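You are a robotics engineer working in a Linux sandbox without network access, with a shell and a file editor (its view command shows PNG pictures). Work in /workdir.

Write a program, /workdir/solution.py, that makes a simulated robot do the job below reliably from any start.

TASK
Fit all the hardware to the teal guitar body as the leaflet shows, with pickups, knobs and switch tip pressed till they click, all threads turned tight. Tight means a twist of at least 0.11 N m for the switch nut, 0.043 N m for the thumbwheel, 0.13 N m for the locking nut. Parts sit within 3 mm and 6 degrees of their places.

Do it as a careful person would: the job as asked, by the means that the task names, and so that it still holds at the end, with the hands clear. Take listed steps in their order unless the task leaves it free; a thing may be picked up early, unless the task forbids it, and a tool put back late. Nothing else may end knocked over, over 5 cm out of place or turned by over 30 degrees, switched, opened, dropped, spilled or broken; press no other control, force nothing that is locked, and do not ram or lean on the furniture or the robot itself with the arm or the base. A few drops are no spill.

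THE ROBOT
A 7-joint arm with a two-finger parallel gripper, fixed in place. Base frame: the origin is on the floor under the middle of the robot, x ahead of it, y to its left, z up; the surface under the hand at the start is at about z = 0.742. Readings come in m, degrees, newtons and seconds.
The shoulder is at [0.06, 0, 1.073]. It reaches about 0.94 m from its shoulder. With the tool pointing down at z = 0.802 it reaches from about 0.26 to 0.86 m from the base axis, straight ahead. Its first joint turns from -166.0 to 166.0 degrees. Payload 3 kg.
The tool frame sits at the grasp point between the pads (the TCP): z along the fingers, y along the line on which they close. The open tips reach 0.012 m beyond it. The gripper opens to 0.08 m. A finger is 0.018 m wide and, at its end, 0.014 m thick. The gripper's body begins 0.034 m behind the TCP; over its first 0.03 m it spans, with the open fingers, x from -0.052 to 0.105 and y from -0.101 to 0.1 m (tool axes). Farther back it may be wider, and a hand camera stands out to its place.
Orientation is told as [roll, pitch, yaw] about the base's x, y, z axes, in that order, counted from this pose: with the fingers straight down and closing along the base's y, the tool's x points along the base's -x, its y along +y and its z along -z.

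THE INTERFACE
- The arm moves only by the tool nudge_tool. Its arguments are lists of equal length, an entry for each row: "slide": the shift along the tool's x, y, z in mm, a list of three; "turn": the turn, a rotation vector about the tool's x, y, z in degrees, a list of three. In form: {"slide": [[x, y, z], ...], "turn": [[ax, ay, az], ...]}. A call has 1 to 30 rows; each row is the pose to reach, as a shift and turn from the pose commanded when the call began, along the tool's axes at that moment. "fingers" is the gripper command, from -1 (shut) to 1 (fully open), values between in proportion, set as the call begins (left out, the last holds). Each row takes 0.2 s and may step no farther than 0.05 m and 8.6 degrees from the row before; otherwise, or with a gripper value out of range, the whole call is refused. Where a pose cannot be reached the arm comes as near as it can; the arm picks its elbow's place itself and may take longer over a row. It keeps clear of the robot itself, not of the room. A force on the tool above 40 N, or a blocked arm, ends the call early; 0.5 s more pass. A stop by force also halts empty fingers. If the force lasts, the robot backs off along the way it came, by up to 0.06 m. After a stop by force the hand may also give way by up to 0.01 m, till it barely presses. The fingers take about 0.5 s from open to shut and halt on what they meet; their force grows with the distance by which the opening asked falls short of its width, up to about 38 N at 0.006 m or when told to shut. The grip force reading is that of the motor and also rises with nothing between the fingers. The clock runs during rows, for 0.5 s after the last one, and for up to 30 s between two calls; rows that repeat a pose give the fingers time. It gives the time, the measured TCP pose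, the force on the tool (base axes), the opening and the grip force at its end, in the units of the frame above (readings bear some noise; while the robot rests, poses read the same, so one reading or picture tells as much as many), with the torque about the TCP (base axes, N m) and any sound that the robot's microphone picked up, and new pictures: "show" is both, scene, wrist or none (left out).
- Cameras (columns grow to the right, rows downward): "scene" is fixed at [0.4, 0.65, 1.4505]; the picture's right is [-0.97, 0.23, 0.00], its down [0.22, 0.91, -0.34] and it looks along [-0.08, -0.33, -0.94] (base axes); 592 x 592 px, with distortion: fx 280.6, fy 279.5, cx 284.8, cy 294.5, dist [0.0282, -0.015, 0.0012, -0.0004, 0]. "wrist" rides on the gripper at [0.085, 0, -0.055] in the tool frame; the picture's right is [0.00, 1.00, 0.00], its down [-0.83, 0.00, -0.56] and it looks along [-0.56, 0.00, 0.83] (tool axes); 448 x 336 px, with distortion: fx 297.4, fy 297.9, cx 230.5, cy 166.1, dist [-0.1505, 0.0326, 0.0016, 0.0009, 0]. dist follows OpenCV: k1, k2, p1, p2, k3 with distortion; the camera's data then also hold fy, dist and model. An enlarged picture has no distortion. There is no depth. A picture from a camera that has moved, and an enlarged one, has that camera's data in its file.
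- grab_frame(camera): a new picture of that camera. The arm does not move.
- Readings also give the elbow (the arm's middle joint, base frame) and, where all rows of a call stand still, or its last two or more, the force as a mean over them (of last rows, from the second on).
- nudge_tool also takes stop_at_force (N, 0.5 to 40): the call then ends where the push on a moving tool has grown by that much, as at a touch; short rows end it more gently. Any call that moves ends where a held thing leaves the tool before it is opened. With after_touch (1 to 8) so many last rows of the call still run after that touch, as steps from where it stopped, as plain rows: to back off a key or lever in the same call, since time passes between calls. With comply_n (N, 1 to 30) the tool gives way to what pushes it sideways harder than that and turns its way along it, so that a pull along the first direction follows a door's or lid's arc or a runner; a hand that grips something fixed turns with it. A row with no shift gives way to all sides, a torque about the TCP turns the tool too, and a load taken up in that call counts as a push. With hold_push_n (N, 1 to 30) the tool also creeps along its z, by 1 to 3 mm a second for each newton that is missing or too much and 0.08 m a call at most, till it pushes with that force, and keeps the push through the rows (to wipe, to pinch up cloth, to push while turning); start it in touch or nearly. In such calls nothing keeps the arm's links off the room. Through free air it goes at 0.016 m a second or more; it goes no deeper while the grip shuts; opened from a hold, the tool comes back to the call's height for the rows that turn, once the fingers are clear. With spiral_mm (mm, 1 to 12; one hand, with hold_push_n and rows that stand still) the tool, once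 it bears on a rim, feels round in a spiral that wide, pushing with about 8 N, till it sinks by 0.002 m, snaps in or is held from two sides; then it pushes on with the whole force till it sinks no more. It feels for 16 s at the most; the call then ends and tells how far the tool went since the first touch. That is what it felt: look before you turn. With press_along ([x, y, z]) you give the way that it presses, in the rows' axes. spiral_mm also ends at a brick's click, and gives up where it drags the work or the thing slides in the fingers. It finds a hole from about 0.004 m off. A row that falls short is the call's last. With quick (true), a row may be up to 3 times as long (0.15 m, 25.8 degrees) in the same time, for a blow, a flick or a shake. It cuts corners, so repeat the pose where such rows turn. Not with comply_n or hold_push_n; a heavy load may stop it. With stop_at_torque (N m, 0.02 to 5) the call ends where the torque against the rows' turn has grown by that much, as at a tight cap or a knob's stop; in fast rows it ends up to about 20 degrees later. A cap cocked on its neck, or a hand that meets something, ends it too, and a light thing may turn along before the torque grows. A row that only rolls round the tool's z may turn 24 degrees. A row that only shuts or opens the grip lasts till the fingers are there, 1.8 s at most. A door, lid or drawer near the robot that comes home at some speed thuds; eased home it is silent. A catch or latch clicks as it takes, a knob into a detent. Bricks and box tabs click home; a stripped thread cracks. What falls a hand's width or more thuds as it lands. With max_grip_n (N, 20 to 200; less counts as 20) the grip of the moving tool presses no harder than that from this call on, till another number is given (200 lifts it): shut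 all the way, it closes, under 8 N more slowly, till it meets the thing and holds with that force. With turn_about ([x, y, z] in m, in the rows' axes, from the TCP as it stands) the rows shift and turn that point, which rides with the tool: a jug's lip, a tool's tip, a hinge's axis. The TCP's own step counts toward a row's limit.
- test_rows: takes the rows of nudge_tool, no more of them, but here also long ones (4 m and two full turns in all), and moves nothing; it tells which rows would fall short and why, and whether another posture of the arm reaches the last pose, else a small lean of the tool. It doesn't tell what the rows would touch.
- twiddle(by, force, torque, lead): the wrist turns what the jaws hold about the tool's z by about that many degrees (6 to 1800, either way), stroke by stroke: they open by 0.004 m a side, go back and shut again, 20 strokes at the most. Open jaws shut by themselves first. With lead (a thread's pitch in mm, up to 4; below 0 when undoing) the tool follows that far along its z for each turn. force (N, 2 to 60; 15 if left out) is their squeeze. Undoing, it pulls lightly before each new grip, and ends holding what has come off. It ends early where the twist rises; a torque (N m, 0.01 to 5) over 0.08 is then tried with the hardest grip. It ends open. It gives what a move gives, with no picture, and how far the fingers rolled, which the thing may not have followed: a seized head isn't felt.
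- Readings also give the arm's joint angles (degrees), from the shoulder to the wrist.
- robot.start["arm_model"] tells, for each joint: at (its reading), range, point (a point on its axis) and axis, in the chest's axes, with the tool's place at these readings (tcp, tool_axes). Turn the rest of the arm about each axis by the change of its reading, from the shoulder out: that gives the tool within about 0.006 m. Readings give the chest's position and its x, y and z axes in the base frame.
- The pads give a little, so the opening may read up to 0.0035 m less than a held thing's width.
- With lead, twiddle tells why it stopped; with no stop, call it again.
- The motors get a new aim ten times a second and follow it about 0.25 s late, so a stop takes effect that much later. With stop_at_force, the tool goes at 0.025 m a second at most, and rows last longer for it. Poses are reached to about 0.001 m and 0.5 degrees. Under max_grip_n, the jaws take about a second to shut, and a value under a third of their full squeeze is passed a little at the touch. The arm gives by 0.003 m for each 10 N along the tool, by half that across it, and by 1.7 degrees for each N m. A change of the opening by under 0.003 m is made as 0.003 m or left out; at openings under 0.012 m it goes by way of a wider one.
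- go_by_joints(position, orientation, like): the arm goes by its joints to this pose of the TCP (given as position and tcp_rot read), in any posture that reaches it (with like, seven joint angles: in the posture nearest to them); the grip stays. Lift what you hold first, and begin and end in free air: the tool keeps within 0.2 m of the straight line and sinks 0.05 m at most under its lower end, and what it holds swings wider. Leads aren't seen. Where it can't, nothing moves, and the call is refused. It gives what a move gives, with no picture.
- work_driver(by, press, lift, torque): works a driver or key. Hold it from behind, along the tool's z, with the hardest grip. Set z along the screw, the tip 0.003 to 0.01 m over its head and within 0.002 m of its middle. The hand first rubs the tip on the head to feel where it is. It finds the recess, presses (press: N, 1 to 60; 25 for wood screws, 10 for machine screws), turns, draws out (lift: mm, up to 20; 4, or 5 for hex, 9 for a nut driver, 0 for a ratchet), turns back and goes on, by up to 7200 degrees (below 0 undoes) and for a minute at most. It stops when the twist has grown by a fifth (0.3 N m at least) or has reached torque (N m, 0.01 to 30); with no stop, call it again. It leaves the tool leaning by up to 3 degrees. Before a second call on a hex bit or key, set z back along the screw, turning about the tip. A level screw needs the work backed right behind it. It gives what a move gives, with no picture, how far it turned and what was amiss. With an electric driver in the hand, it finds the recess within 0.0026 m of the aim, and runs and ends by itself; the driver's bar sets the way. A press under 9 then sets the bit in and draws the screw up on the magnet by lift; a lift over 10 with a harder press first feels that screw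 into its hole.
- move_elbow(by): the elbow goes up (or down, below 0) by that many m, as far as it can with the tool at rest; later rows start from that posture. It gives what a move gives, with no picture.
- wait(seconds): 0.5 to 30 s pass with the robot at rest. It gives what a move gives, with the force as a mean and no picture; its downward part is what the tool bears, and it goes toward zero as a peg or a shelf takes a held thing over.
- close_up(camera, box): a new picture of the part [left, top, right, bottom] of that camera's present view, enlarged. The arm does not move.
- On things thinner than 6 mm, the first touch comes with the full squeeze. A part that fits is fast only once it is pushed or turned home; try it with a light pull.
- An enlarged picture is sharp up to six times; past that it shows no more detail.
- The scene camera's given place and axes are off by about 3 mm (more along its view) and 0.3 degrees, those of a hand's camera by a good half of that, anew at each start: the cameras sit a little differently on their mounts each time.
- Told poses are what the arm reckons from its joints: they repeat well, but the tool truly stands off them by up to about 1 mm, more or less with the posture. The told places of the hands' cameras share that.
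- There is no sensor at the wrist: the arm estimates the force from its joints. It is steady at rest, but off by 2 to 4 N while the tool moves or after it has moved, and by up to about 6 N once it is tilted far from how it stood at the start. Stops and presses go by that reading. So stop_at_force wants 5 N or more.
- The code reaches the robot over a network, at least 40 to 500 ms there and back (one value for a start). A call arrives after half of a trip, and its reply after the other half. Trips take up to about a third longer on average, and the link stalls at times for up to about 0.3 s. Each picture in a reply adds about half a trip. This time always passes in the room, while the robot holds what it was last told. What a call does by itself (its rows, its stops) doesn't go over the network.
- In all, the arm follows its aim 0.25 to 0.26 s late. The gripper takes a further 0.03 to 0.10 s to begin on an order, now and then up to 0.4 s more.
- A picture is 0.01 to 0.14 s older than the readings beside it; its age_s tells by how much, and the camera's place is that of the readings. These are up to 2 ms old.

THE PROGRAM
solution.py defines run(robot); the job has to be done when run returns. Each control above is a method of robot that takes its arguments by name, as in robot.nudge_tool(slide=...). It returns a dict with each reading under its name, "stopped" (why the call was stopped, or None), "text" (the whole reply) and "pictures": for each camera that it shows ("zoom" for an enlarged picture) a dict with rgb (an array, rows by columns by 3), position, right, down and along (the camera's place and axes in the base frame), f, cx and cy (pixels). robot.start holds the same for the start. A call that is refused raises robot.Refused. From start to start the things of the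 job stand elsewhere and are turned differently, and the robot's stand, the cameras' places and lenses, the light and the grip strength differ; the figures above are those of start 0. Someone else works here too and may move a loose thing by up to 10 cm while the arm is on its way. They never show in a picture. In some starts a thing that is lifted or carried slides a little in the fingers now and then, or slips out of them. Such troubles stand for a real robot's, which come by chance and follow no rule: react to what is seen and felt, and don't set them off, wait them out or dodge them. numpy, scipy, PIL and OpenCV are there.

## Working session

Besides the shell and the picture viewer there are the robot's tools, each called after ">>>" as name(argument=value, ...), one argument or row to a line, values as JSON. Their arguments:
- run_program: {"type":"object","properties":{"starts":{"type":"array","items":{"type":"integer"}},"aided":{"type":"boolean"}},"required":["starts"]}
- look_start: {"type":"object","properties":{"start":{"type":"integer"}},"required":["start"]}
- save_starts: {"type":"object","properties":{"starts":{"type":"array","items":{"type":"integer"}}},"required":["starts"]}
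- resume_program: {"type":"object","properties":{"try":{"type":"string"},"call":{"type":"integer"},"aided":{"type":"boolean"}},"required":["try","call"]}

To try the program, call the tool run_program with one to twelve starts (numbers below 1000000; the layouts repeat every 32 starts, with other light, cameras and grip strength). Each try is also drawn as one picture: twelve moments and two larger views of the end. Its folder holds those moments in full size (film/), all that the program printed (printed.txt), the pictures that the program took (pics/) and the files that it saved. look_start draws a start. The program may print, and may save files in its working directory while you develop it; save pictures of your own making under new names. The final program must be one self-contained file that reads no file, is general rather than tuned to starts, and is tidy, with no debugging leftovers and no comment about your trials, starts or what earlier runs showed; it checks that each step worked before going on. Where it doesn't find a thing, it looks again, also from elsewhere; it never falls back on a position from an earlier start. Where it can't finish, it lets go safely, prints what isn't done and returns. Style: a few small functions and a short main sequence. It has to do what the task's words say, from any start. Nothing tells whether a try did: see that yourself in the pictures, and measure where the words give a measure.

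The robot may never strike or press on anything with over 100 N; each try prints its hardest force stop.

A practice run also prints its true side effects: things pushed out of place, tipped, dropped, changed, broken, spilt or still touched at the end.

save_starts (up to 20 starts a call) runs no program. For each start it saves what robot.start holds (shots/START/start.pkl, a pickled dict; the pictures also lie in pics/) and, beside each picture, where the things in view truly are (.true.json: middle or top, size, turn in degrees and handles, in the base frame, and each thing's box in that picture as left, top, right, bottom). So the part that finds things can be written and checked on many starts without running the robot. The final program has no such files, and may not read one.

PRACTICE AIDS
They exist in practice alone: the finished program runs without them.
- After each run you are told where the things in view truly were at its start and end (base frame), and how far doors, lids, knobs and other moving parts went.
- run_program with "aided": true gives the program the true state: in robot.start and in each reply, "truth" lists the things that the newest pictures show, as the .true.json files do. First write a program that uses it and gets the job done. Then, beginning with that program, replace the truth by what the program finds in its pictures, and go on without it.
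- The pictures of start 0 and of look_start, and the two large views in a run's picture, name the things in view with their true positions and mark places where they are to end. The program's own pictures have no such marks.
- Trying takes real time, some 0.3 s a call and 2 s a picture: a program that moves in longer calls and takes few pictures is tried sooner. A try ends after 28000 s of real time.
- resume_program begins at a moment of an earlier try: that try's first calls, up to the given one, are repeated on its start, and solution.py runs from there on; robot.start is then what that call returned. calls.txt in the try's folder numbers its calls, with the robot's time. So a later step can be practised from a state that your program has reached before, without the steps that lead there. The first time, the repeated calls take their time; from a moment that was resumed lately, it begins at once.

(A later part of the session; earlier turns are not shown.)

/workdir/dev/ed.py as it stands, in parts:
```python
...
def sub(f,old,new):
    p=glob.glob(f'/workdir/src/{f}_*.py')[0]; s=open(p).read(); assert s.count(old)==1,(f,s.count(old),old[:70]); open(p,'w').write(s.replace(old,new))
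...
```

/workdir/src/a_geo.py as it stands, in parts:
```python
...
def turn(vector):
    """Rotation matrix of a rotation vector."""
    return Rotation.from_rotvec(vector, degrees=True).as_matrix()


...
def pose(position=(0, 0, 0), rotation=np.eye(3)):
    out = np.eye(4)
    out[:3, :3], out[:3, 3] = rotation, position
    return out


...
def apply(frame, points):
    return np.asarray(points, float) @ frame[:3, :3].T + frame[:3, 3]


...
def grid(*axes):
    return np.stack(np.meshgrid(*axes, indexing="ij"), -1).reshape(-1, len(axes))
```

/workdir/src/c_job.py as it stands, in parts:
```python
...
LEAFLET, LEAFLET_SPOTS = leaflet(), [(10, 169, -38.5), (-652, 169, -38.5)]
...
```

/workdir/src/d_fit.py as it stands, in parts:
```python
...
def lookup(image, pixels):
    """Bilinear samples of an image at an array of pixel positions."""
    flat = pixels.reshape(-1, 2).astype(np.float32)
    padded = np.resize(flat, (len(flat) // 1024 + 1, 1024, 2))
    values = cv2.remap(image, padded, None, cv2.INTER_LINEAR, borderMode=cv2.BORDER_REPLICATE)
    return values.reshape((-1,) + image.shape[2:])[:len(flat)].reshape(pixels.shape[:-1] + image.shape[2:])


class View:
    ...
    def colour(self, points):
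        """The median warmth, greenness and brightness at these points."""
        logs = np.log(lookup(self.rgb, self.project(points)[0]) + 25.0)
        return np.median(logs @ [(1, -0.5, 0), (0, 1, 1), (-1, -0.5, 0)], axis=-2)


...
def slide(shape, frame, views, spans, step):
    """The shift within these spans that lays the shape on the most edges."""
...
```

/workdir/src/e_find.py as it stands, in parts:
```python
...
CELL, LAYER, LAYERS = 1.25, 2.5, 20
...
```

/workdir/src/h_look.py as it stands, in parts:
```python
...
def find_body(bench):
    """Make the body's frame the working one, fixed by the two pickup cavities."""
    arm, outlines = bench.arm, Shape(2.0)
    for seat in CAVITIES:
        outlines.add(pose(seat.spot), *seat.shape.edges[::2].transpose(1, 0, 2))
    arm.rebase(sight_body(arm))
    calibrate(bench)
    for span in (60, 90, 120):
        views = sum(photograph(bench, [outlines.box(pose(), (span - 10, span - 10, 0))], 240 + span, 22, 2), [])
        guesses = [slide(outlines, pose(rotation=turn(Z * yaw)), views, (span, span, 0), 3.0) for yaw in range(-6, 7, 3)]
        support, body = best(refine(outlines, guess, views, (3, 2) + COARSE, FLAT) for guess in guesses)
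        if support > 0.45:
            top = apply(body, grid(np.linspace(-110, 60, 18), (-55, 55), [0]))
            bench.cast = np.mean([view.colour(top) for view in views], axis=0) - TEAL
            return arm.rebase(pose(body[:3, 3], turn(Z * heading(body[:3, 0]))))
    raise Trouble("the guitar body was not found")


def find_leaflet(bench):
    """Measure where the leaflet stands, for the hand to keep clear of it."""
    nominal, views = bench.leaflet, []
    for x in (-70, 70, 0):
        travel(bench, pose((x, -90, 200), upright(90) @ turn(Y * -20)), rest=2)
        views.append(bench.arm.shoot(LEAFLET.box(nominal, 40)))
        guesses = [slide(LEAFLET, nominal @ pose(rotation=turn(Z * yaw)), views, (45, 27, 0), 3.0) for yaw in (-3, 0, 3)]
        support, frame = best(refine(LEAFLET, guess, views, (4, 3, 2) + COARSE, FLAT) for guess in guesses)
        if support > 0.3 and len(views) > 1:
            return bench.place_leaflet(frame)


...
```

```bash
cd /workdir/src; cat f_arm.py g_bench.py i_grasp.py
```

```text
# ---------------------------------------------------------------- the arm

LENS = pose((85, 0, -55), np.array([[0, 1, 0], [-0.8273, 0, -0.5618], [-0.5618, 0, 0.8273]]).T)
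PALM = np.r_[grid((-22, 0, 22), np.linspace(-101, 101, 21), [-34]),
             grid((-31, 31), np.linspace(-101, 101, 11), (-60, -90, -120)),
             grid((-52, -40), (-40, -20, 0, 20, 40), (-43, -85)),
             grid((40, 60, 80, 97), (-16, 0, 16), [-46]), grid([107], (-16, 0, 16), (-70, -90)),
             grid((-50, 50), (-50, 50), (-160, -220))]


def finger_points(inner, outer):
    """Points on the fingers, over the way their pads sweep between two openings."""
    side = np.r_[grid(np.linspace(-8, 8, 6), np.linspace(inner / 2 + 1, outer / 2 + 13, 8), [12]),
                 grid((-9, 9), np.linspace(inner / 2, outer / 2 + 14, 7), (9, -4)),
                 grid((-9, 0, 9), [outer / 2 + 14], [4]), grid((-9, 0, 9), [outer / 2 + 22], [-12]),
                 grid((-9, 0, 9), [outer / 2 + 28], [-22])]
    return np.r_[side, side * (1, -1, 1)]


class Arm:
    """The robot's controls, with poses told in a frame of choice."""

    def __init__(self, robot):
        start = robot.start
        self.robot, self.optics = robot, start["pictures"]["wrist"]
        self.origin, self.mount, self.clicks = pose(), LENS, 0
        self.shoulder = (start["chest position"] + np.dot(start["arm_model"]["point"][0], start["chest axes"])) * 1000
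        self.note(start)

    def note(self, reply):
        rotation = Rotation.from_euler("xyz", reply["tcp_rot"], degrees=True).as_matrix() @ DOWN
        self.tool = inverse(self.origin) @ pose(np.array(reply["position"]) * 1000, rotation)
        self.width, (swivel, roll, self.wrist) = reply["grip_width"] * 1000, reply["joint angles"][2::2]
        self.wound_up = abs(swivel) > 40 or abs(roll) > 120
        self.stopped, heard = reply["stopped"] or "", str(reply.get("heard"))
        self.clicks += heard.count("click") + heard.count("snap") - heard.count("pop")

    def rebase(self, frame):
        """Tell poses in this frame from now on."""
        back = inverse(frame)
        self.origin, self.tool, self.shoulder = self.origin @ frame, back @ self.tool, apply(back, self.shoulder)

    def posture(self, tool, wrist=-45.0):
        """Position, lean and yaw of a tool pose, the yaw unwrapped for a last joint near this angle."""
        lean = swing(-Z, tool[:3, 2])
        yaw, azimuth = heading(-(turn(-lean) @ tool[:3, 0])), heading(tool[:3, 3] - self.shoulder)
        return np.r_[tool[:3, 3], lean, azimuth - wrist + wrapped(yaw - azimuth + wrist)]

    def joints(self, tool):
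        """For a tool pose with the elbow straight up: the wrist's distance from the shoulder and its three angles."""
        fingers = tool[:3, 2]
        forearm = knuckle = tool[:3, 3] - 207 * fingers - self.shoulder
        for _ in range(4):
            crank = unit(forearm - fingers * (forearm @ fingers))
            wrist = knuckle - 88 * crank
            stretch, side = np.linalg.norm(wrist), unit((-wrist[1], wrist[0], 0))
            droop = np.arccos(min((stretch ** 2 + 393 ** 2 - 327 ** 2) / (2 * stretch * 393), 1)) + 0.211
            forearm = np.cos(droop) * wrist + np.sin(droop) * np.cross(side, wrist)
        twist = self.posture(tool)[6] - heading(tool[:3, 3] - self.shoulder)
        return (stretch, heading((fingers @ unit(np.cross(side, forearm)), fingers @ side)), angle(forearm, fingers),
                wrapped(heading((-crank @ tool[:3, 0], crank @ tool[:3, 1])) + twist) - twist)

    def overreach(self, tool):
        """By how much a pose is too far, too near or too twisted for the arm; below 0 where it is none of these."""
        stretch, roll, bend, spin = self.joints(tool)
        return max(stretch - 711, 280 - stretch, min(abs(roll) - 105, 50), 2 * (8 - bend), 2 * (abs(spin + 45) - 155))

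    def path(self, goals, pace):
        """Poses in small steps from the present one through the goals."""
        poses, start = [], self.posture(self.tool, self.wrist)
        for end in map(self.posture, goals):
            span = end - start
            count = int(max(np.linalg.norm(span[:3]) / pace, (np.linalg.norm(span[3:6]) + abs(span[6])) / 8)) + 1
            poses += [pose(q[:3], turn(q[3:6]) @ upright(q[6])) for q in np.linspace(start, end, count + 1)[1:]]
            start = end
        return poses

    def rows(self, poses, opening=None, **options):
        if opening is not None:
            options["fingers"] = float(np.clip(opening / 40 - 1, -1, 1))
        steps = [inverse(self.tool) @ step for step in poses]
        self.note(self.robot.nudge_tool(slide=[step[:3, 3].tolist() for step in steps],
                                        turn=[turn_vector(step[:3, :3]).tolist() for step in steps], **options))

    def move(self, *goals, pace=45.0, rest=1, **options):
        """Go through these poses, so many millimetres a row; tells whether the last was reached."""
        poses = self.path(goals, pace)
        poses += poses[-1:] * rest
        for first in range(0, len(poses), 28):
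            rows = poses[first:first + 28]
            self.rows(rows if near(self.tool, rows[0], 49, 8.5) else [poses[first - 1]] + rows, **options)
            if self.stopped:
                return False
            if not near(self.tool, rows[-1], 1.2, 1):
                self.rows([self.tool])
            if not near(self.tool, rows[-1], 25, 6):
                return False
        return near(self.tool, goals[-1], 4, 3)

    def rise(self, by, **options):
        return self.move(shifted(self.tool, Z * by), **{"pace": 12, "rest": 0, **options})

    def perch(self):
        """A pose high over the body in which the arm is at ease."""
        ahead = unit((np.array([60, 0, 0]) - self.shoulder) * (1, 1, 0))
        return pose(self.shoulder * (1, 1, 0) + 540 * ahead + 150 * Z, upright(heading(ahead)))

    def unwind(self):
        """Go by the joints to the perch, with the elbow straight above the line of the arm."""
        goal = self.origin @ self.perch()
        azimuth, angles = heading(goal[:3, 3]), Rotation.from_matrix(goal[:3, :3] @ DOWN).as_euler("xyz", degrees=True)
        self.note(self.robot.go_by_joints(position=(goal[:3, 3] / 1000).tolist(), orientation=angles.tolist(),
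                                          like=[azimuth, 15, 0, 125, 0, 40, wrapped(azimuth - angles[2])]))

    def feel(self):
        """Feel round for the hole under a part that has landed on a rim, then take the push off."""
        self.rows([self.tool], hold_push_n=10, spiral_mm=2.5)
        self.rows([shifted(self.tool, Z * 3)])

    def grip(self, opening):
        self.rows([self.tool], opening)

    def roll(self, by, sink, opening):
        """Set the fingers, then turn the upright tool clockwise about its axis as it sinks."""
        start, count = self.tool, int(abs(by) / 23) + 1
        shares = np.r_[0, 0, np.linspace(0, 1, count + 1)]
        self.rows([start @ pose(Z * sink * share, turn(Z * by * share)) for share in shares], opening)

    def shoot(self, points, screens=()):
        """An enlarged picture that takes in these points."""
        local = apply(inverse(self.tool @ self.mount), points)
        rays, lens = np.clip(local[:, :2] / np.maximum(local[:, 2:], 1), -1, 1), self.optics
        bend = np.polyval([lens["dist"][1], lens["dist"][0], 1], np.minimum((rays ** 2).sum(1, keepdims=True), 1.5))
        spots, size = (lens["cx"], lens["cy"]) + lens["f"] * rays * bend, np.array(lens["rgb"].shape[1::-1])
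        low = np.clip(spots.min(0), 0, size - 40)
        box = np.r_[low, np.clip(spots.max(0), low + 40, size)]
        picture = self.robot.close_up(camera="wrist", box=box.tolist())["pictures"]["zoom"]
        axes = self.origin[:3, :3].T @ np.c_[picture["right"], picture["down"], picture["along"]]
        tool = pose(self.tool[:3, 3], Rotation.from_matrix(axes @ LENS[:3, :3].T).as_matrix())
        fingers = [apply(tool, grid((-10, 10), (self.width / 2 + np.array([-1, 30])) * side, (13, -37))) for side in (-1, 1)]
        return View(picture, tool @ self.mount, fingers + list(screens))

    def shoot_hand(self, points):
        """The same for points in the tool's frame, and told in that frame."""
        view = self.shoot(apply(self.tool, points))
        return View(dict(rgb=view.rgb, f=view.f, cx=view.centre[0], cy=view.centre[1]), self.mount)


# ---------------------------------------------------------------- the bench and moving about over it

MAP_CORNER, MAP_CELL, MAP_SIZE = np.array([-720.0, -380.0]), 2.0, (720, 380)
CAUTION = (20, 3, 0.4)  # the cost of each millimetre that the hand dips into a thing, and into two margins round it


class Part:
    """A piece of hardware, where it was last seen, and the grasps that have failed on it."""

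    def __init__(self, name, frame, score):
        self.name, self.kind, self.shape = name, KINDS[name], KINDS[name].shape
        self.frame, self.score, self.failed, self.cocked = frame, score, [], False

    def covers(self, points, margin):
        return self.shape.distance(apply(inverse(self.frame), points)) < margin

    def overlaps(self, other):
        gap = np.linalg.norm(self.frame[:2, 3] - other.frame[:2, 3])
        return gap < 7 or gap < 110 and any(
            a.covers(apply(b.frame, b.shape.inner * 0.8), 0.5).any() for a, b in ((self, other), (other, self)))

    @property
    def lowest(self):
        return apply(self.frame, self.shape.points)[:, 2].min()

    @property
    def tilt(self):
        return angle(self.frame[:3, 2], Z)


def map_cells(points):
    cells = np.round((points[..., :2] - MAP_CORNER) / MAP_CELL).astype(int)
    return tuple(np.moveaxis(np.clip(cells, 0, np.subtract(MAP_SIZE, 1)), -1, 0))


def sheet(frame, columns, rows):
    """Points all over a leaflet that stands at this pose, with a small margin."""
    across, up = grid(np.linspace(-213, 213, columns), np.linspace(0, 1.02, rows)).T
    return apply(frame, np.c_[across, 114 * up - 4, 283 * up])


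def ground_heights():
    """The heights of the table with the bare body on it."""
    heights = np.full(MAP_SIZE, TABLE, np.float32)
    cv2.fillPoly(heights, [np.int32(np.c_[map_cells(OUTLINE)[::-1]])], 0)
    for seat in CAVITIES:
        (left, right), (front, back) = map_cells(seat.shape.box(pose(seat.spot), 0)[[0, -1]])
        heights[left + 1:right, front + 1:back] = CAVITY_FLOOR
    return heights


def furnished_heights(leaflets):
    """The same with the body's pegs and the furniture."""
    heights = ground_heights()
    for xs, ys, top in KEEP_OUT:
        (left, right), (front, back) = map_cells(np.c_[xs, ys])
        area = heights[left:right + 1, front:back + 1]
        np.maximum(area, top, out=area)
    pegs = [seat.shape.points + seat.spot for seat in POSTS + STUDS + POTS + [SWITCH]]
    for points in pegs + [sheet(frame, 320, 90) for frame in leaflets]:
        np.maximum.at(heights, map_cells(points), points[:, 2])
    return heights


class Relief:
    """A height map of things that the hand must not touch."""

    def __init__(self, heights, clouds):
        heights = heights.copy()
        for points in clouds:
            np.maximum.at(heights, map_cells(points), points[:, 2])
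        self.maps = [cv2.dilate(heights, cv2.getStructuringElement(cv2.MORPH_ELLIPSE, (k, k))) for k in (1, 3, 9)]

    def depths(self, points):
        """How deep the points dip into the map as it is, a little widened, and widened further."""
        cells = map_cells(points)
        return np.maximum([(heights[cells] - points[..., 2]).max() for heights in self.maps], 0)

    def risk(self, points):
        return self.depths(points) @ CAUTION


class Bench:
    """What is known of the work: the parts, the measured seats and the things in the way."""

    def __init__(self, robot):
        self.arm, self.clutter = Arm(robot), np.zeros((0, 3))
        self.loose, self.fitted, self.seats, self.leads, self.boards = [], [], {}, {}, {}
        self.cast, self.creep, self.load = np.zeros(3), np.zeros(3), None
        self.place_leaflet(pose(LEAFLET_SPOTS[0]))

    def place_leaflet(self, frame):
        leaflets = frame, pose(LEAFLET_SPOTS[1])
        self.leaflet, self.heights = frame, furnished_heights(leaflets)
        self.screens = [sheet(leaflet, 9, 7) for leaflet in leaflets]

    def behind_leaflet(self, points):
        """Which points lie in the empty nooks behind the leaflet's two sides."""
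        x, y, z = apply(inverse(self.leaflet), points).T
        return (np.abs(np.abs(x) - 193) < 33) & (z > 8) & (y > z * 114 / 283 + 11) & (y < 124)

    def sunk(self, points):
        """Whether any of these points lies clearly under the top of the table, a board or the body."""
        heights = cv2.erode(Relief(ground_heights(), self.boards.values()).maps[0], np.ones((7, 7)))
        return (heights[map_cells(points)] - points[:, 2]).max() > 4

    def missing(self):
        """How many parts of each kind are still to be fitted."""
        return collections.Counter(step.name for step in STEPS) - collections.Counter(p.name for p in self.fitted)

    def likely(self, name):
        """The loose parts of this name, the surest first."""
        return sorted((part for part in self.loose if part.name == name), key=lambda part: -part.score)

    def relief(self, without=None, floor=TABLE):
        loose = [part for name, count in self.missing().items() for part in self.likely(name)[:count]]
        parts = [part for part in loose + self.fitted if part is not without and part.score > 0.3]
        clouds = [apply(part.frame, part.shape.points) for part in parts] + list(self.boards.values())
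        return Relief(np.maximum(self.heights, floor), clouds)

    def unknowns(self, without):
        """The relief of whatever else shows edges in the pictures: pegs, rails, parts not made out."""
        return Relief(np.full(MAP_SIZE, TABLE), [self.clutter[~without.covers(self.clutter, 4)]])

    def lose(self, part, place):
        """Forget a part that is not where it was taken to be, and keep the place as a lead."""
        self.loose = [other for other in self.loose if other is not part]
        self.leads.setdefault(part.name, []).append(place[:2])


def route(bench, goal, opening):
    """The simplest way to a pose that keeps the hand and its load clear, and whether it is tight all the same."""
    arm, relief = bench.arm, bench.relief(floor=-20)
    hand = np.r_[PALM, finger_points(0, arm.width), finger_points(opening, opening)]
    if bench.load:
        hand = np.r_[hand, apply(bench.load.frame, bench.load.shape.points[::7])]

    def raised(tool, level, front):
        return pose((tool[0, 3], min(tool[1, 3], front), max(tool[2, 3], level)), tool[:3, :3])

    options = []
    for level, front in [(None, None)] + [(z, y) for z in (20, 55, 85, 130) for y in (np.inf, 90, 0)]:
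        way = [goal] if level is None else [raised(arm.tool, level, np.inf), raised(arm.tool, level, front),
< truncated lines 294-357 >
...=merit))
    for _ in range(len(chosen)):
        chosen.pop(0)
        chosen.append(max(options, key=merit))
    tools = sorted((tool for _, tool, _ in chosen), key=lambda tool: arm.posture(tool)[6])
    yaw = arm.posture(arm.tool, arm.wrist)[6]
    return min(tools, tools[::-1], key=lambda order: sum(abs(arm.posture(tool)[6] - yaw) for tool in order[:1]))


def photograph(bench, boxes, distance, slant, count):
    """Pictures of these clouds of points from several sides, a list for each side."""
    groups = []
    for tool in viewpoints(bench, np.concatenate(boxes).mean(0), distance, slant, count):
        travel(bench, tool, rest=2, opening=80)
        groups.append([bench.arm.shoot(box, bench.screens) for box in boxes])
    return groups


def close_views(bench, shape, frame, margin, count=2):
    return sum(photograph(bench, [shape.box(frame, margin)], 150 + shape.size[1] / 4, 33, count), [])


# ---------------------------------------------------------------- picking up and setting down

MOST_LEAN = 48
PAD_SWEEP = grid((-6, -2, 2, 6), np.arange(-45, 45, 0.75), (-2, 4, 7, 9.6))


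def laid(rotation, up):
    """A long part's axes, renamed so that z is whichever of its four long sides faces most nearly this way."""
    return max((rotation @ turn(Y * roll) for roll in (0, 90, 180, 270)), key=lambda axes: axes[:, 2] @ up)


def grasp_options(part):
    """Tool poses that would grasp a part, and what is awkward about each, the least awkward first."""
    size = part.shape.size
    if part.shape.round:
        axes = turn(Z * heading(part.frame[:3, 2])) @ turn(Y * part.tilt)
        spins, slides = [(spin, 0) for spin in range(0, 360, 10)], (0, -3, 3, -6, 6)
    else:
        axes, slides = laid(part.frame[:3, :3], Z), np.array([0, -0.15, 0.15, -0.3, 0.3]) * size[1]
        spins = [(90 + spin + skew, abs(skew) + spin % 180 / 2)
                 for spin in range(0, 360, 90 if size[1] < 70 else 180) for skew in (0, -12, 12, -24, 24)]
    spin, pitch, roll = grid(range(len(spins)), range(-176, 180, 8), (0, -9, 9, -18, 18, -27, 27)).T
    spin, skew = np.array(spins)[spin].T
    rotations = axes @ Rotation.from_euler("ZYX", np.c_[spin, 180 + pitch, roll], degrees=True).as_matrix()
    lean = np.degrees(np.arccos(np.clip(-rotations[:, 2, 2], -1, 1)))
    left_over = np.maximum(np.abs(pitch) - MOST_LEAN, 0)
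    topples = left_over > np.degrees(np.arctan2(size[0], size[2])) - 12
    awkward = 0.25 * lean + 1.5 * np.abs(roll) + skew + 0.5 * left_over + 30 * topples
    options = [(awkward[k] + 2 * abs(extra) + 0.5 * abs(along) + 25 * bool(along or pitch[k]), k, along, extra)
               for k in np.nonzero(lean < 50)[0] for along in slides
               for extra in (0, -1.5, 1.2, *(-4.5, -9)[:int(size[2] / 12)])]
    for cost, k, along, extra in sorted(options):
        depth = extra + (min(part.kind.lift, 9) if pitch[k] and part.shape.round else part.kind.lift)
        spot = part.frame[:3, 3] + along * (rotations[k][:, 0] if part.shape.round else axes[:, 1])
        yield cost, pose(spot - rotations[k][:, 2] * depth, rotations[k])


def in_fingers(part, tool):
    """The pose in the tool's frame that a part takes as the pads close on it."""
    held = inverse(tool) @ part.frame
    if part.shape.round:
        align = swing(held[:3, 2], held[:3, 2] * (1, 0, 1))
    else:
        across = held[:3, np.abs(held[1, :3]).argmax()]
        align = swing(across, Y * np.sign(across[1]))
    return pose(held[:3, 3] * (1, 0, 1), turn(align) @ held[:3, :3])


def standing(up):
    """The tool's rotation that brings a direction in its frame as near to the vertical as the hand can lean."""
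    lean = swing(upright(180) @ up, Z)
    return turn(unit(lean) * min(np.linalg.norm(lean), MOST_LEAN)) @ upright(180)


def breadth(part, held):
    """The size of the part's main block along the line on which the fingers close, were it held like this."""
    (_, core, radius, low, high), line = part.shape.blocks[0], np.abs(held[1, :3])
    return 2 * (core @ line[:2] + radius * np.hypot(*line[:2])) + (high - low) * line[2]


def pinch(part, tool):
    """Where along their way the two pads would meet a part, or None if they would miss its flanks."""
    held, back = in_fingers(part, tool), inverse(part.frame) @ tool
    swept = apply(back, PAD_SWEEP)
    inside = part.shape.distance(swept) < 0.3
    if inside.any() and np.ptp(swept[inside] @ held[1, :3]) > 0.96 * breadth(part, held) - 1:
        return PAD_SWEEP[inside, 1].min(), PAD_SWEEP[inside, 1].max()


def plan_grasp(bench, part):
    """The least awkward grasp that is within reach and clear of other things: its cost, pose and opening."""
    arm, relief, clutter, plans = bench.arm, bench.relief(part), bench.unknowns(part), [(400, None, None)]
    cloud = apply(part.frame, part.shape.points[::5])
    floor = part.lowest + min(part.kind.lift + part.shape.size[2] / 2 - 12.2, 0.5)
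    for cost, tool in grasp_options(part):
        if cost > plans[-1][0]:
            break
        palm = relief.risk(apply(tool, np.r_[PALM, PALM[::3] - Z * 25]))
        if cost + palm > plans[-1][0]:
            continue
        strain = arm.overreach(tool)
        cost += 0.3 * max(strain + 20, 0) + 20 * sum(near(tool, failed, 8, 25) for failed in part.failed)
        flanks = cost + palm < plans[-1][0] and strain < 0 and pinch(part, tool)
        local = apply(inverse(tool), cloud)
        if not flanks or np.ptp(flanks) > 72 or local[:, 2].min() < -28:
            continue
        tool, width = tool @ pose(Y * np.mean(flanks)), np.ptp(flanks)
        fingers = apply(tool, finger_points(width - 2, width + 7))
        cost += palm + relief.risk(np.r_[fingers, fingers[::3] - tool[:3, 2] * 25])
        cost += np.minimum(clutter.depths(fingers), 6) @ (1.5, 1, 0.4) + 8 * max(floor - fingers[:, 2].min(), 0)
        cost += 0.005 * abs(arm.posture(tool)[6] - 90)
        if part.shape.round and part.tilt > 50:
            down = standing(part.frame[:3, 2] @ tool[:3, :3])[2]
            cost += 4 * max((local @ down).min() - (finger_points(0, 0) @ down).min(), 0)
        if cost < plans[-1][0]:
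            plans.append((cost, tool, width + 7))
    return plans[-1]


def holding(bench):
    """Whether the fingers still hold the load; if they don't, it is noted as lost here."""
    arm, part = bench.arm, bench.load
    if part and arm.width < 0.6 * breadth(part, part.frame):
        bench.lose(part, arm.tool[:3, 3])
        bench.load = None
    return bench.load is not None


def release(bench):
    arm, part = bench.arm, bench.load
    part.frame, part.score, part.failed, bench.load = arm.tool @ part.frame, 1, [], None
    arm.grip(arm.width + 8)


def pick(bench, part, tool, opening):
    """Grasp a part and lift it; tells whether it came."""
    arm = bench.arm
    part.failed.append(tool)
    if not travel(bench, tool @ pose(-Z * 35), opening=opening):
        return False
    if arm.move(tool @ pose(-Z * 12), pace=10, stop_at_force=9) or apart(arm.tool, tool) < 14:
        arm.move(tool, pace=3, stop_at_force=8) or arm.move(tool, pace=1, stop_at_force=8)
    if pinch(part, arm.tool @ pose(Z * 1.6)):
        held = in_fingers(part, arm.tool)
        arm.grip(0)
        if breadth(part, held) - 4 < arm.width < opening - 4:
            bench.loose.remove(part)
            bench.clutter = bench.clutter[~part.covers(bench.clutter, 4)]
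            part.cocked = not near(arm.tool @ held, part.frame, np.inf, 7)
            part.frame, bench.load = held, part
            arm.rise(35)
            return holding(bench)
        arm.grip(opening)
    arm.move(tool @ pose(-Z * 35), pace=12)
    return False


def measure_load(bench):
    """Look how the load sits between the fingers."""
    part, fits = bench.load, []
    view = bench.arm.shoot_hand(part.shape.box(part.frame, 6))
    for pitch in (0, -12, 12, -25, 25):
        guess = pose(part.frame[:3, 3], turn(Y * pitch) @ part.frame[:3, :3])
        guess = slide(part.shape, guess, [view], (4.5, 0, 4.5), 0.6)
        support, frame = refine(part.shape, guess, [view], FINE, (2, 0.3, 2, 2, 8, 2), part.frame)
        fits.append((support - 0.01 * apart(frame, part.frame) - 0.002 * angle(frame[:3, 2], part.frame[:3, 2]), frame))
    part.frame = best(fits + [(0.2, part.frame)])[1]


def held_plainly(part):
    """Whether the load sits upright and centred in the fingers, ready to be fitted."""
    (along, _, depth), square = part.frame[:3, 3], part.shape.round or abs(part.frame[1, 0]) > 0.9
    return (square and not part.cocked and angle(part.frame[:3, 2], -Z) < 10
            and abs(along) < 2 + part.shape.size[1] / 15 and -2.5 < depth - part.kind.lift < 4)


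def resting_pose(bench, yaw):
    """The tool pose that stands the load on the free place, as upright as the hand can lean."""
    part = bench.load
    up = part.frame[:3, 2] if part.shape.round else laid(part.frame[:3, :3], -Z)[:, 2]
    rotation = turn(Z * yaw) @ standing(up)
    lowest = (np.r_[apply(part.frame, part.shape.points), finger_points(*[bench.arm.width] * 2)] @ rotation[2]).min()
    return pose(REST - rotation @ part.frame[:3, 3] * (1, 1, 0) - Z * lowest, rotation)


def set_down(bench):
    """Put the load down on the free place of the body's top."""
    arm, part, relief = bench.arm, bench.load, bench.relief()
    hand = np.r_[PALM, finger_points(arm.width, arm.width + 8), apply(part.frame, part.shape.inner)]

    def cost(yaw):
        tool = resting_pose(bench, yaw)
        strain = arm.overreach(tool)
        return relief.depths(apply(tool, hand)) @ (20, 3, 1) + abs(yaw) / 60 + 1000 * (strain > 0) + max(strain + 40, 0)

    yaw = min(range(-180, 180, 15), key=cost)
    arrived = travel(bench, shifted(resting_pose(bench, yaw), Z * 30))
    if not holding(bench):
        return
    if arrived:
        measure_load(bench)
        arm.move(shifted(resting_pose(bench, yaw), Z * 7), pace=8)
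    arm.move(shifted(arm.tool, -Z * (15 if arrived else arm.tool[2, 3] - TABLE)), pace=1.5, stop_at_force=6)
    release(bench)
    arm.rise(40)
    if arrived and part.tilt < 45:
        part.frame = pose(REST + Z * part.shape.size[2] / 2, turn(swing(part.frame[:3, 2], Z)) @ part.frame[:3, :3])
    bench.loose.append(part)


def touch_down(bench, tool, opening, aside=0.0):
    """Come down on something with the fingertips, expecting it at this pose; tells whether it was felt."""
    return (travel(bench, shifted(tool, Z * 25 + aside), opening=opening)
            and bench.arm.move(shifted(tool, Z * 7 + aside), shifted(tool, Z * 6), pace=6, stop_at_force=9)
            and not bench.arm.move(shifted(tool, -Z * 6), pace=1, stop_at_force=6))


def fingertip_poses(spot):
    """Tool poses that set the tip of one wide-open finger on a spot."""
    for yaw, pitch, roll, side in grid(range(0, 360, 10), range(-40, 41, 4), (0, 8, 16), (-1, 1)):
        rotation = upright(yaw) @ turn(Y * pitch) @ turn(X * roll * side)
        tip = np.array([0, 47 * side, 12]) + (8, 6, 0) * np.sign(-rotation[2].round(2))
        yield pose(spot - rotation @ tip, rotation)


def plan_drag(bench, part):
    """The least awkward way to draw a part toward open ground: its cost, the tool's pose and the pull."""
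    relief, clutter, hand = bench.relief(part), bench.unknowns(part), np.r_[PALM, finger_points(80, 80)]
    cloud = apply(part.frame, part.shape.points[::3])
    top = np.r_[part.frame[:2, 3], cloud[:, 2].max()]
    ground = REST if part.lowest > CAVITY_FLOOR else np.array([np.copysign(320, top[0]), 60, 0])

    def hindrance(pull):
        swept = np.concatenate([cloud + Z * 2 + pull * share for share in np.linspace(0.2, 1, 5)])
        gain = np.linalg.norm((top - ground)[:2]) - np.linalg.norm((top + pull - ground)[:2])
        return 3 * relief.depths(swept)[0] + 1.5 * clutter.depths(swept)[0] + np.linalg.norm(pull) - gain

    def awkwardness(tool, pull=X, shares=(0,)):
        points = apply(tool, hand)
        swept = np.concatenate([points + shift for shift in grid(shares, (0, 7)) @ (pull, Z)])
        swept = swept[~bench.behind_leaflet(swept)]
        return (relief.risk(swept) + 1.5 * clutter.depths(swept)[0] + angle(tool[:3, 2], -Z)
                + 5 * max(bench.arm.overreach(tool) + 15, 0))

    def whole(cost, pull, tool):
        return cost + awkwardness(tool, pull, (0, 0.33, 0.67)) + relief.risk(apply(tool, hand) + pull), tool, pull

    tools = sorted(fingertip_poses(top), key=awkwardness)[:60]
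    pulls = [turn(Z * yaw) @ X * length for yaw in range(0, 360, 15) for length in (45, 70)]
    pulls = sorted(((hindrance(pull), pull) for pull in pulls), key=lambda option: option[0])[:24]
    return min((whole(*option, tool) for option in pulls for tool in tools), key=lambda plan: plan[0])


def drag(bench, part):
    """Draw a part toward open ground with the tip of one finger on its top, if the hand has room for that."""
    arm, (cost, tool, pull) = bench.arm, plan_drag(bench, part)
    if cost > 400:
        return
    if touch_down(bench, tool, 80, pull):
        start = arm.tool
        arm.move(shifted(start, -Z * 2.5), shifted(start, pull - Z * 2.5), pace=4, stop_at_force=20)
        part.frame, part.failed = shifted(part.frame, (arm.tool - start)[:3, 3] * (1, 1, 0)), []
    if apart(arm.tool, tool) < 100:
        arm.move(shifted(arm.tool, Z * 6), shifted(tool, pull + Z * 7), pace=12)
    arm.rise(25)


def topple(bench, part):
    """Roll a long part that lies on its side over its lower edge, with the fingertips on the edge above it."""
    arm, (_, core, radius, low, high) = bench.arm, part.shape.blocks[0]
    ahead = unit(np.cross(part.frame[:3, 1], Z))
    ahead *= -np.copysign(1, ahead @ part.frame[:3, 2])
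    corners = apply(part.frame, grid((-core[0] - radius, core[0] + radius), [0], (low, high)))
    edge, axis = corners[(corners @ (ahead - Z)).argmax()], np.cross(Z, ahead)
    lever, rotation = Z * np.ptp(corners[:, 2]) - ahead * 3, upright(heading(ahead) % 180)
    if touch_down(bench, pose(edge + lever + ahead * 7.5 + Z * 12, rotation), 30):
        arm.move(*(shifted(arm.tool, turn(axis * tip) @ lever - lever - Z) for tip in range(0, 61, 10)), pace=3)
        part.frame = pose(edge - ahead * 4, turn(axis * 90)) @ shifted(part.frame, -edge)
    arm.rise(35)


def fetch(bench, name):
    """Get a part into a plain grasp, by way of open ground and the free place if it lies badly."""
    patience = 150
    for _ in range(14):
        part = locate(bench, name)
        if not part.shape.round and part.tilt > 55 and np.linalg.norm((part.frame[:3, 3] - REST)[:2]) < 14:
            topple(bench, part)
            continue
        cost, tool, opening = plan_grasp(bench, part)
        if tool is None or cost + 30 * len(part.failed) > patience:
            drag(bench, part)
            patience += 40
        elif pick(bench, part, tool, opening):
            if held_plainly(part):
                return part
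            set_down(bench)
    raise Trouble(f"the {name} could not be picked up")
```

```bash
cd /workdir/src; awk 'length>120{print FILENAME": "FNR": "length}' *.py; wc -l *.py; cat ../dev/build.py; tail -5 ../runs/025_start39/calls.txt
```

```text
d_fit.py: 152: 124
e_find.py: 21: 121
e_find.py: 53: 124
f_arm.py: 142: 125
h_look.py: 59: 121
h_look.py: 74: 121
   87 a_geo.py
  209 b_shape.py
   72 c_job.py
  175 d_fit.py
  115 e_find.py
  148 f_arm.py
  228 g_bench.py
  209 h_look.py
  280 i_grasp.py
  178 j_fit.py
 1701 total
# build.py [plan]  plan: python dict start -> step indices (default: all); 'final' writes the bare program
import sys,glob
src=''.join(open(f).read() for f in sorted(glob.glob('/workdir/src/?_*.py')))
if sys.argv[1:2]!=['final']:
    plan={k:list(v) for k,v in (eval(sys.argv[1]) if len(sys.argv)>1 else {}).items()}
    src+=open('/workdir/dev/harness.py').read()+f'''
def SETUP(robot):
    plan={plan}; m=re.search(r'start(\\d+)',os.getcwd()); H['start']=int(m[1]) if m else -1
    keep=plan.get(H['start'],plan.get('*',list(range(19))))
    log('steps',keep); ALL=list(STEPS); done=[ALL[k] for k in keep]; inner=assemble
    def some(b,s):
        if not any(s is d for d in done): return
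        try: inner(b,s)
        except Trouble:
            if holding(b): set_down(b)
    globals()['assemble']=some
'''
    if len(sys.argv)>2: src+=open(sys.argv[2]).read()
open('/workdir/solution.py','w').write(src); compile(src,'s','exec'); print(len(src.splitlines()),'lines')
263 408.1 s nudge_tool
264 409.5 s nudge_tool
265 410.8 s nudge_tool
266 411.6 s nudge_tool
267 413.5 s nudge_tool
```

```bash
cd /workdir/src; sed -n 150,154p d_fit.py; echo; sed -n 19,22p e_find.py; echo; sed -n 51,54p e_find.py; echo; cat ../dev/ed.py; cat ../dev/harness.py | head -80
```

```text
    points = np.array([apply(frame, kind.shape.inner) for frame in frames])
    shown = np.array([view.sees(points).mean(1) > 0.8 for view in views])
    misfit = np.sum(((np.array([view.colour(points) for view in views]) - cast - kind.colour) / (0.3, 0.13, 0.75)) ** 2, -1)
    return (shown / (1 + misfit ** 2)).sum(0) / np.maximum(shown.sum(0), 1)


        gy, gx = cv2.Sobel(smooth, -1, 1, 0), cv2.Sobel(smooth, -1, 0, 1)
        xx, yy, xy = (np.einsum("ijk,ijk->ij", a, b) for a, b in ((gx, gx), (gy, gy), (gx, gy)))
        field += np.dstack([yy - xx, -2 * xy, xx + yy + 0.2]) * (lookup(view.clear, pixels) / (xx + yy + 0.2))[..., None]
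    return cv2.resize(field / np.maximum(field[..., 2:], 1), (cells, cells), interpolation=cv2.INTER_AREA)

            field, eye = flatten(views, self.corner + Z * 15, cells), views[0].eye - self.corner
            for k, scale in enumerate((eye[2] - np.arange(LAYERS) * LAYER) / (eye[2] - 15)):
                total[k] += cv2.warpAffine(field, np.c_[np.eye(2) * scale, eye[1::-1] / CELL * (1 - scale)], (cells, cells))
        self.edges = (total[..., 0] + 1j * total[..., 1]) / np.maximum(total[..., 2], min(len(groups), 2.5))

import glob
def sub(f,old,new):
    p=glob.glob(f'/workdir/src/{f}_*.py')[0]; s=open(p).read(); assert s.count(old)==1,(f,s.count(old),old[:70]); open(p,'w').write(s.replace(old,new))
def between(f,a,b,new):
    p=glob.glob(f'/workdir/src/{f}_*.py')[0]; s=open(p).read(); i=s.index(a); j=s.index(b,i+1) if b else len(s); open(p,'w').write(s[:i]+new+s[j:])


# ================================================================ practice harness
import pickle, time, os, signal, sys, traceback, re
np.set_printoptions(precision=1, suppress=True, linewidth=220)
LOG=open('log.txt','w'); H=dict(depth=0,t=0,n=0,truth=[],tag=[],shots=[],ov=0,bench=None,last={})
TN={'small pickup ring':'small ring','large pickup ring':'large ring','switch washer':'washer'}
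def log(*a): print(f"{H['t']:6.0f} {H['n']:4d}",' '*H['depth'],*a,file=LOG,flush=True)
class Dog:
    def __init__(s,r,limit,calls):
        s.r,s.t0,s.limit,s.calls,s.start,s.Refused=r,time.time(),limit,calls,r.start,r.Refused; signal.alarm(limit+600)
    def __getattr__(s,k):
        if H['n']>s.calls or time.time()-s.t0>s.limit: raise SystemExit('watchdog')
        def call(**kw):
            H['n']+=1
            try: r=getattr(s.r,k)(**kw)
            except s.Refused as e: log('REFUSED',k,e); raise
            H['t']=r.get('time_s',H['t']); H['last']=r
            if r.get('truth') is not None: H['truth']=r['truth']
            if r.get('heard'): log('heard',r['heard'])
            if k=='twiddle': log('twiddle',(r.get('stopped') or '')[:150],f"{r['position'][2]:.4f}")
            elif k=='go_by_joints': log('unwind',H.get('joints'),r['joint angles'])
            elif 'spiral_mm' in kw: log('spiral',r.get('stopped'),r['text'].split('chest axes')[-1][50:260].replace('\n',' | '),(inverse(H['bench'].arm.origin)@np.r_[np.array(r['position'])*1000,1])[:3],r['ft_force'])
            elif r.get('stopped'): log('stop',('touch' if 'changed by' in r['stopped'] else r['stopped'][:70]),'at',(inverse(H['bench'].arm.origin)@np.r_[np.array(r['position'])*1000,1])[:3])
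            elif k=='nudge_tool' and 'short' in r['text']: log('short',r['joint angles'],(inverse(H['bench'].arm.origin)@np.r_[np.array(r['position'])*1000,1])[:3])
            H['joints']=r.get('joint angles',H.get('joints'))
            if kw.get('fingers')==-1: H['shut']=r['grip_width']*1000
            return r
        return call
def true_near(name,frame):
    T=H['truth']; T=T['things'] if isinstance(T,dict) else T; o=H['bench'].arm.origin; out=[]
    for t in T:
        if 'centre' not in t: continue
        d=frame[:3,3]-apply(inverse(o),np.array(t['centre'])*1000)
        if np.linalg.norm(d)<30: out.append((np.linalg.norm(d),f"[{TN.get(t['name'],t['name'])} err {d} tilt {t.get('tilt')} yaw {wrapped(t.get('yaw',0)-heading(o[:3,0])):.0f}]"))
    return min(out)[1] if out else '[no truth]'
def P(f): return f'{f[:3,3]} tilt {angle(f[:3,2],Z):.0f} yaw {heading(f[:3,0]):.0f}'
def G(f): return f'{f[:3,3]} axis {turn_vector(turn(swing(-Z,f[:3,2])))}'
def show(name,sh,T,vs):
    for v in vs:
        I=v.rgb[...,::-1].copy()
        for p in v.project(apply(T,visible(sh,T,v)[::2,0]))[0]: cv2.circle(I,(int(p[0]*8+.5),int(p[1]*8+.5)),7,(0,0,255),-1,cv2.LINE_AA,3)
        H['ov']+=1; cv2.imwrite(f"o{H['ov']:03d}_{name.replace(' ','')}.jpg",I[::-1,::-1],[1,80])
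_vinit=View.__init__
def vinit(s,picture,frame,screens=()):
    _vinit(s,picture,frame,screens); H['views']=H.get('views',[])[-7:]+[s]
    H['shots'].append(dict(jpg=cv2.imencode('.jpg',s.rgb[...,::-1],[1,95])[1],f=s.f,c=s.centre,frame=frame,clear=cv2.imencode('.png',s.clear)[1],tag=list(H['tag']),n=H['n'],truth=H['truth']))
View.__init__=vinit
def wrap(name,before=None,after=None):
    fn=globals()[name]
    def w(*a,**k):
        tag=before(*a,**k) if before else None
        if tag is not None: log(name,tag); H['depth']+=1
        H['tag'].append((name,H['n'],str(tag)))
        try: r=fn(*a,**k)
        except Trouble as e: log(name,'TROUBLE',e); raise
        finally:
            H['tag'].pop()
            if tag is not None: H['depth']-=1
        if after:
            m=after(r,*a,**k)
            if m is not None: log(name,'->',m)
        return r
    globals()[name]=w
def a_views(r,*a,**k): H['close']=r; H['supports']=[]
def a_refine(r,*a,**k): H['support']=r[0]; H.setdefault('supports',[]).append(round(r[0],2))
def b_inspect(b,p): H.setdefault('looks',[]).append(dict(n=H['n'],name=p.name,guess=p.frame,score=p.score,cast=b.cast))
def a_inspect(r,b,p):
    H['looks'][-1].update(end=H['n'],frame=p.frame,ok=r,after=p.score,truth=true_near(p.name,p.frame))
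    show(('in_' if r else 'no_')+p.name,p.shape,p.frame,H['close']); return f"{p.name} {r} score {p.score:.2f} {H['supports'][:1]+H['supports'][-5:]} {P(p.frame)} {true_near(p.name,p.frame)}"
def a_seat(r,b,s):
    r=b.seats[s]; show('seat',s.shape,r,H['close']); return f"{s.spot} off {r[:3,3]-s.spot} yaw {heading(r[:3,0]):.1f} {H['supports']}"
def b_load(b): H['was']=b.load.frame; H['supports']=[]
def a_load(r,b):
    p=b.load; show('hand_'+p.name,p.shape,p.frame,H['views'][-1:]); return f"{G(p.frame)} was {H['was'][:3,3]} w {b.arm.width:.1f} {H['supports']} {true_near(p.name,b.arm.tool@p.frame)}"
def a_survey(r,b,c,*w):
    return f"cpu {time.process_time():.0f} clutter {len(b.clutter)} "+'; '.join(f'{p.name} {p.score:.2f} {p.frame[:3,3].round().astype(int)} {p.tilt:.0f}' for p in b.loose if np.abs(p.frame[:2,3]-c).max()<160)
def a_plan(r,b,p):
    c,tool,op=r
    if tool is None: return 'none'
```

```bash
cd /workdir/dev; cat > p.py <<'EOF'
from ed import *
sub('d','''    misfit = np.sum(((np.array([view.colour(points) for view in views]) - cast - kind.colour) / (0.3, 0.13, 0.75)) ** 2, -1)
''','''    colours = np.array([view.colour(points) for view in views]) - cast
    misfit = np.sum(((colours - kind.colour) / (0.3, 0.13, 0.75)) ** 2, -1)
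''')
sub('e','''        field += np.dstack([yy - xx, -2 * xy, xx + yy + 0.2]) * (lookup(view.clear, pixels) / (xx + yy + 0.2))[..., None]
''','''        weight = lookup(view.clear, pixels) / (xx + yy + 0.2)
        field += np.dstack([yy - xx, -2 * xy, xx + yy + 0.2]) * weight[..., None]
''')
sub('e','''                total[k] += cv2.warpAffine(field, np.c_[np.eye(2) * scale, eye[1::-1] / CELL * (1 - scale)], (cells, cells))
''','''                zoom = np.c_[np.eye(2) * scale, eye[1::-1] / CELL * (1 - scale)]
                total[k] += cv2.warpAffine(field, zoom, (cells, cells))
''')
sub('f','''        fingers = [apply(tool, grid((-10, 10), (self.width / 2 + np.array([-1, 30])) * side, (13, -37))) for side in (-1, 1)]
''','''        flanks = self.width / 2 + np.array([-1, 30])
        fingers = [apply(tool, grid((-10, 10), flanks * side, (13, -37))) for side in (-1, 1)]
''')
sub('h','''        guesses = [slide(outlines, pose(rotation=turn(Z * yaw)), views, (span, span, 0), 3.0) for yaw in range(-6, 7, 3)]
''','''        guesses = [slide(outlines, pose(rotation=turn(Z * yaw)), views, (span, span, 0), 3.0)
                   for yaw in range(-6, 7, 3)]
''')
sub('h','''        guesses = [slide(LEAFLET, nominal @ pose(rotation=turn(Z * yaw)), views, (45, 27, 0), 3.0) for yaw in (-3, 0, 3)]
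''','''        guesses = [slide(LEAFLET, nominal @ pose(rotation=turn(Z * yaw)), views, (45, 27, 0), 3.0)
                   for yaw in (-3, 0, 3)]
''')
EOF
python3 p.py; awk 'length>120{print FILENAME": "FNR": "length}' ../src/*.py; python3 build.py; cp -r ../src old/src026
```

```text
1827 lines
```

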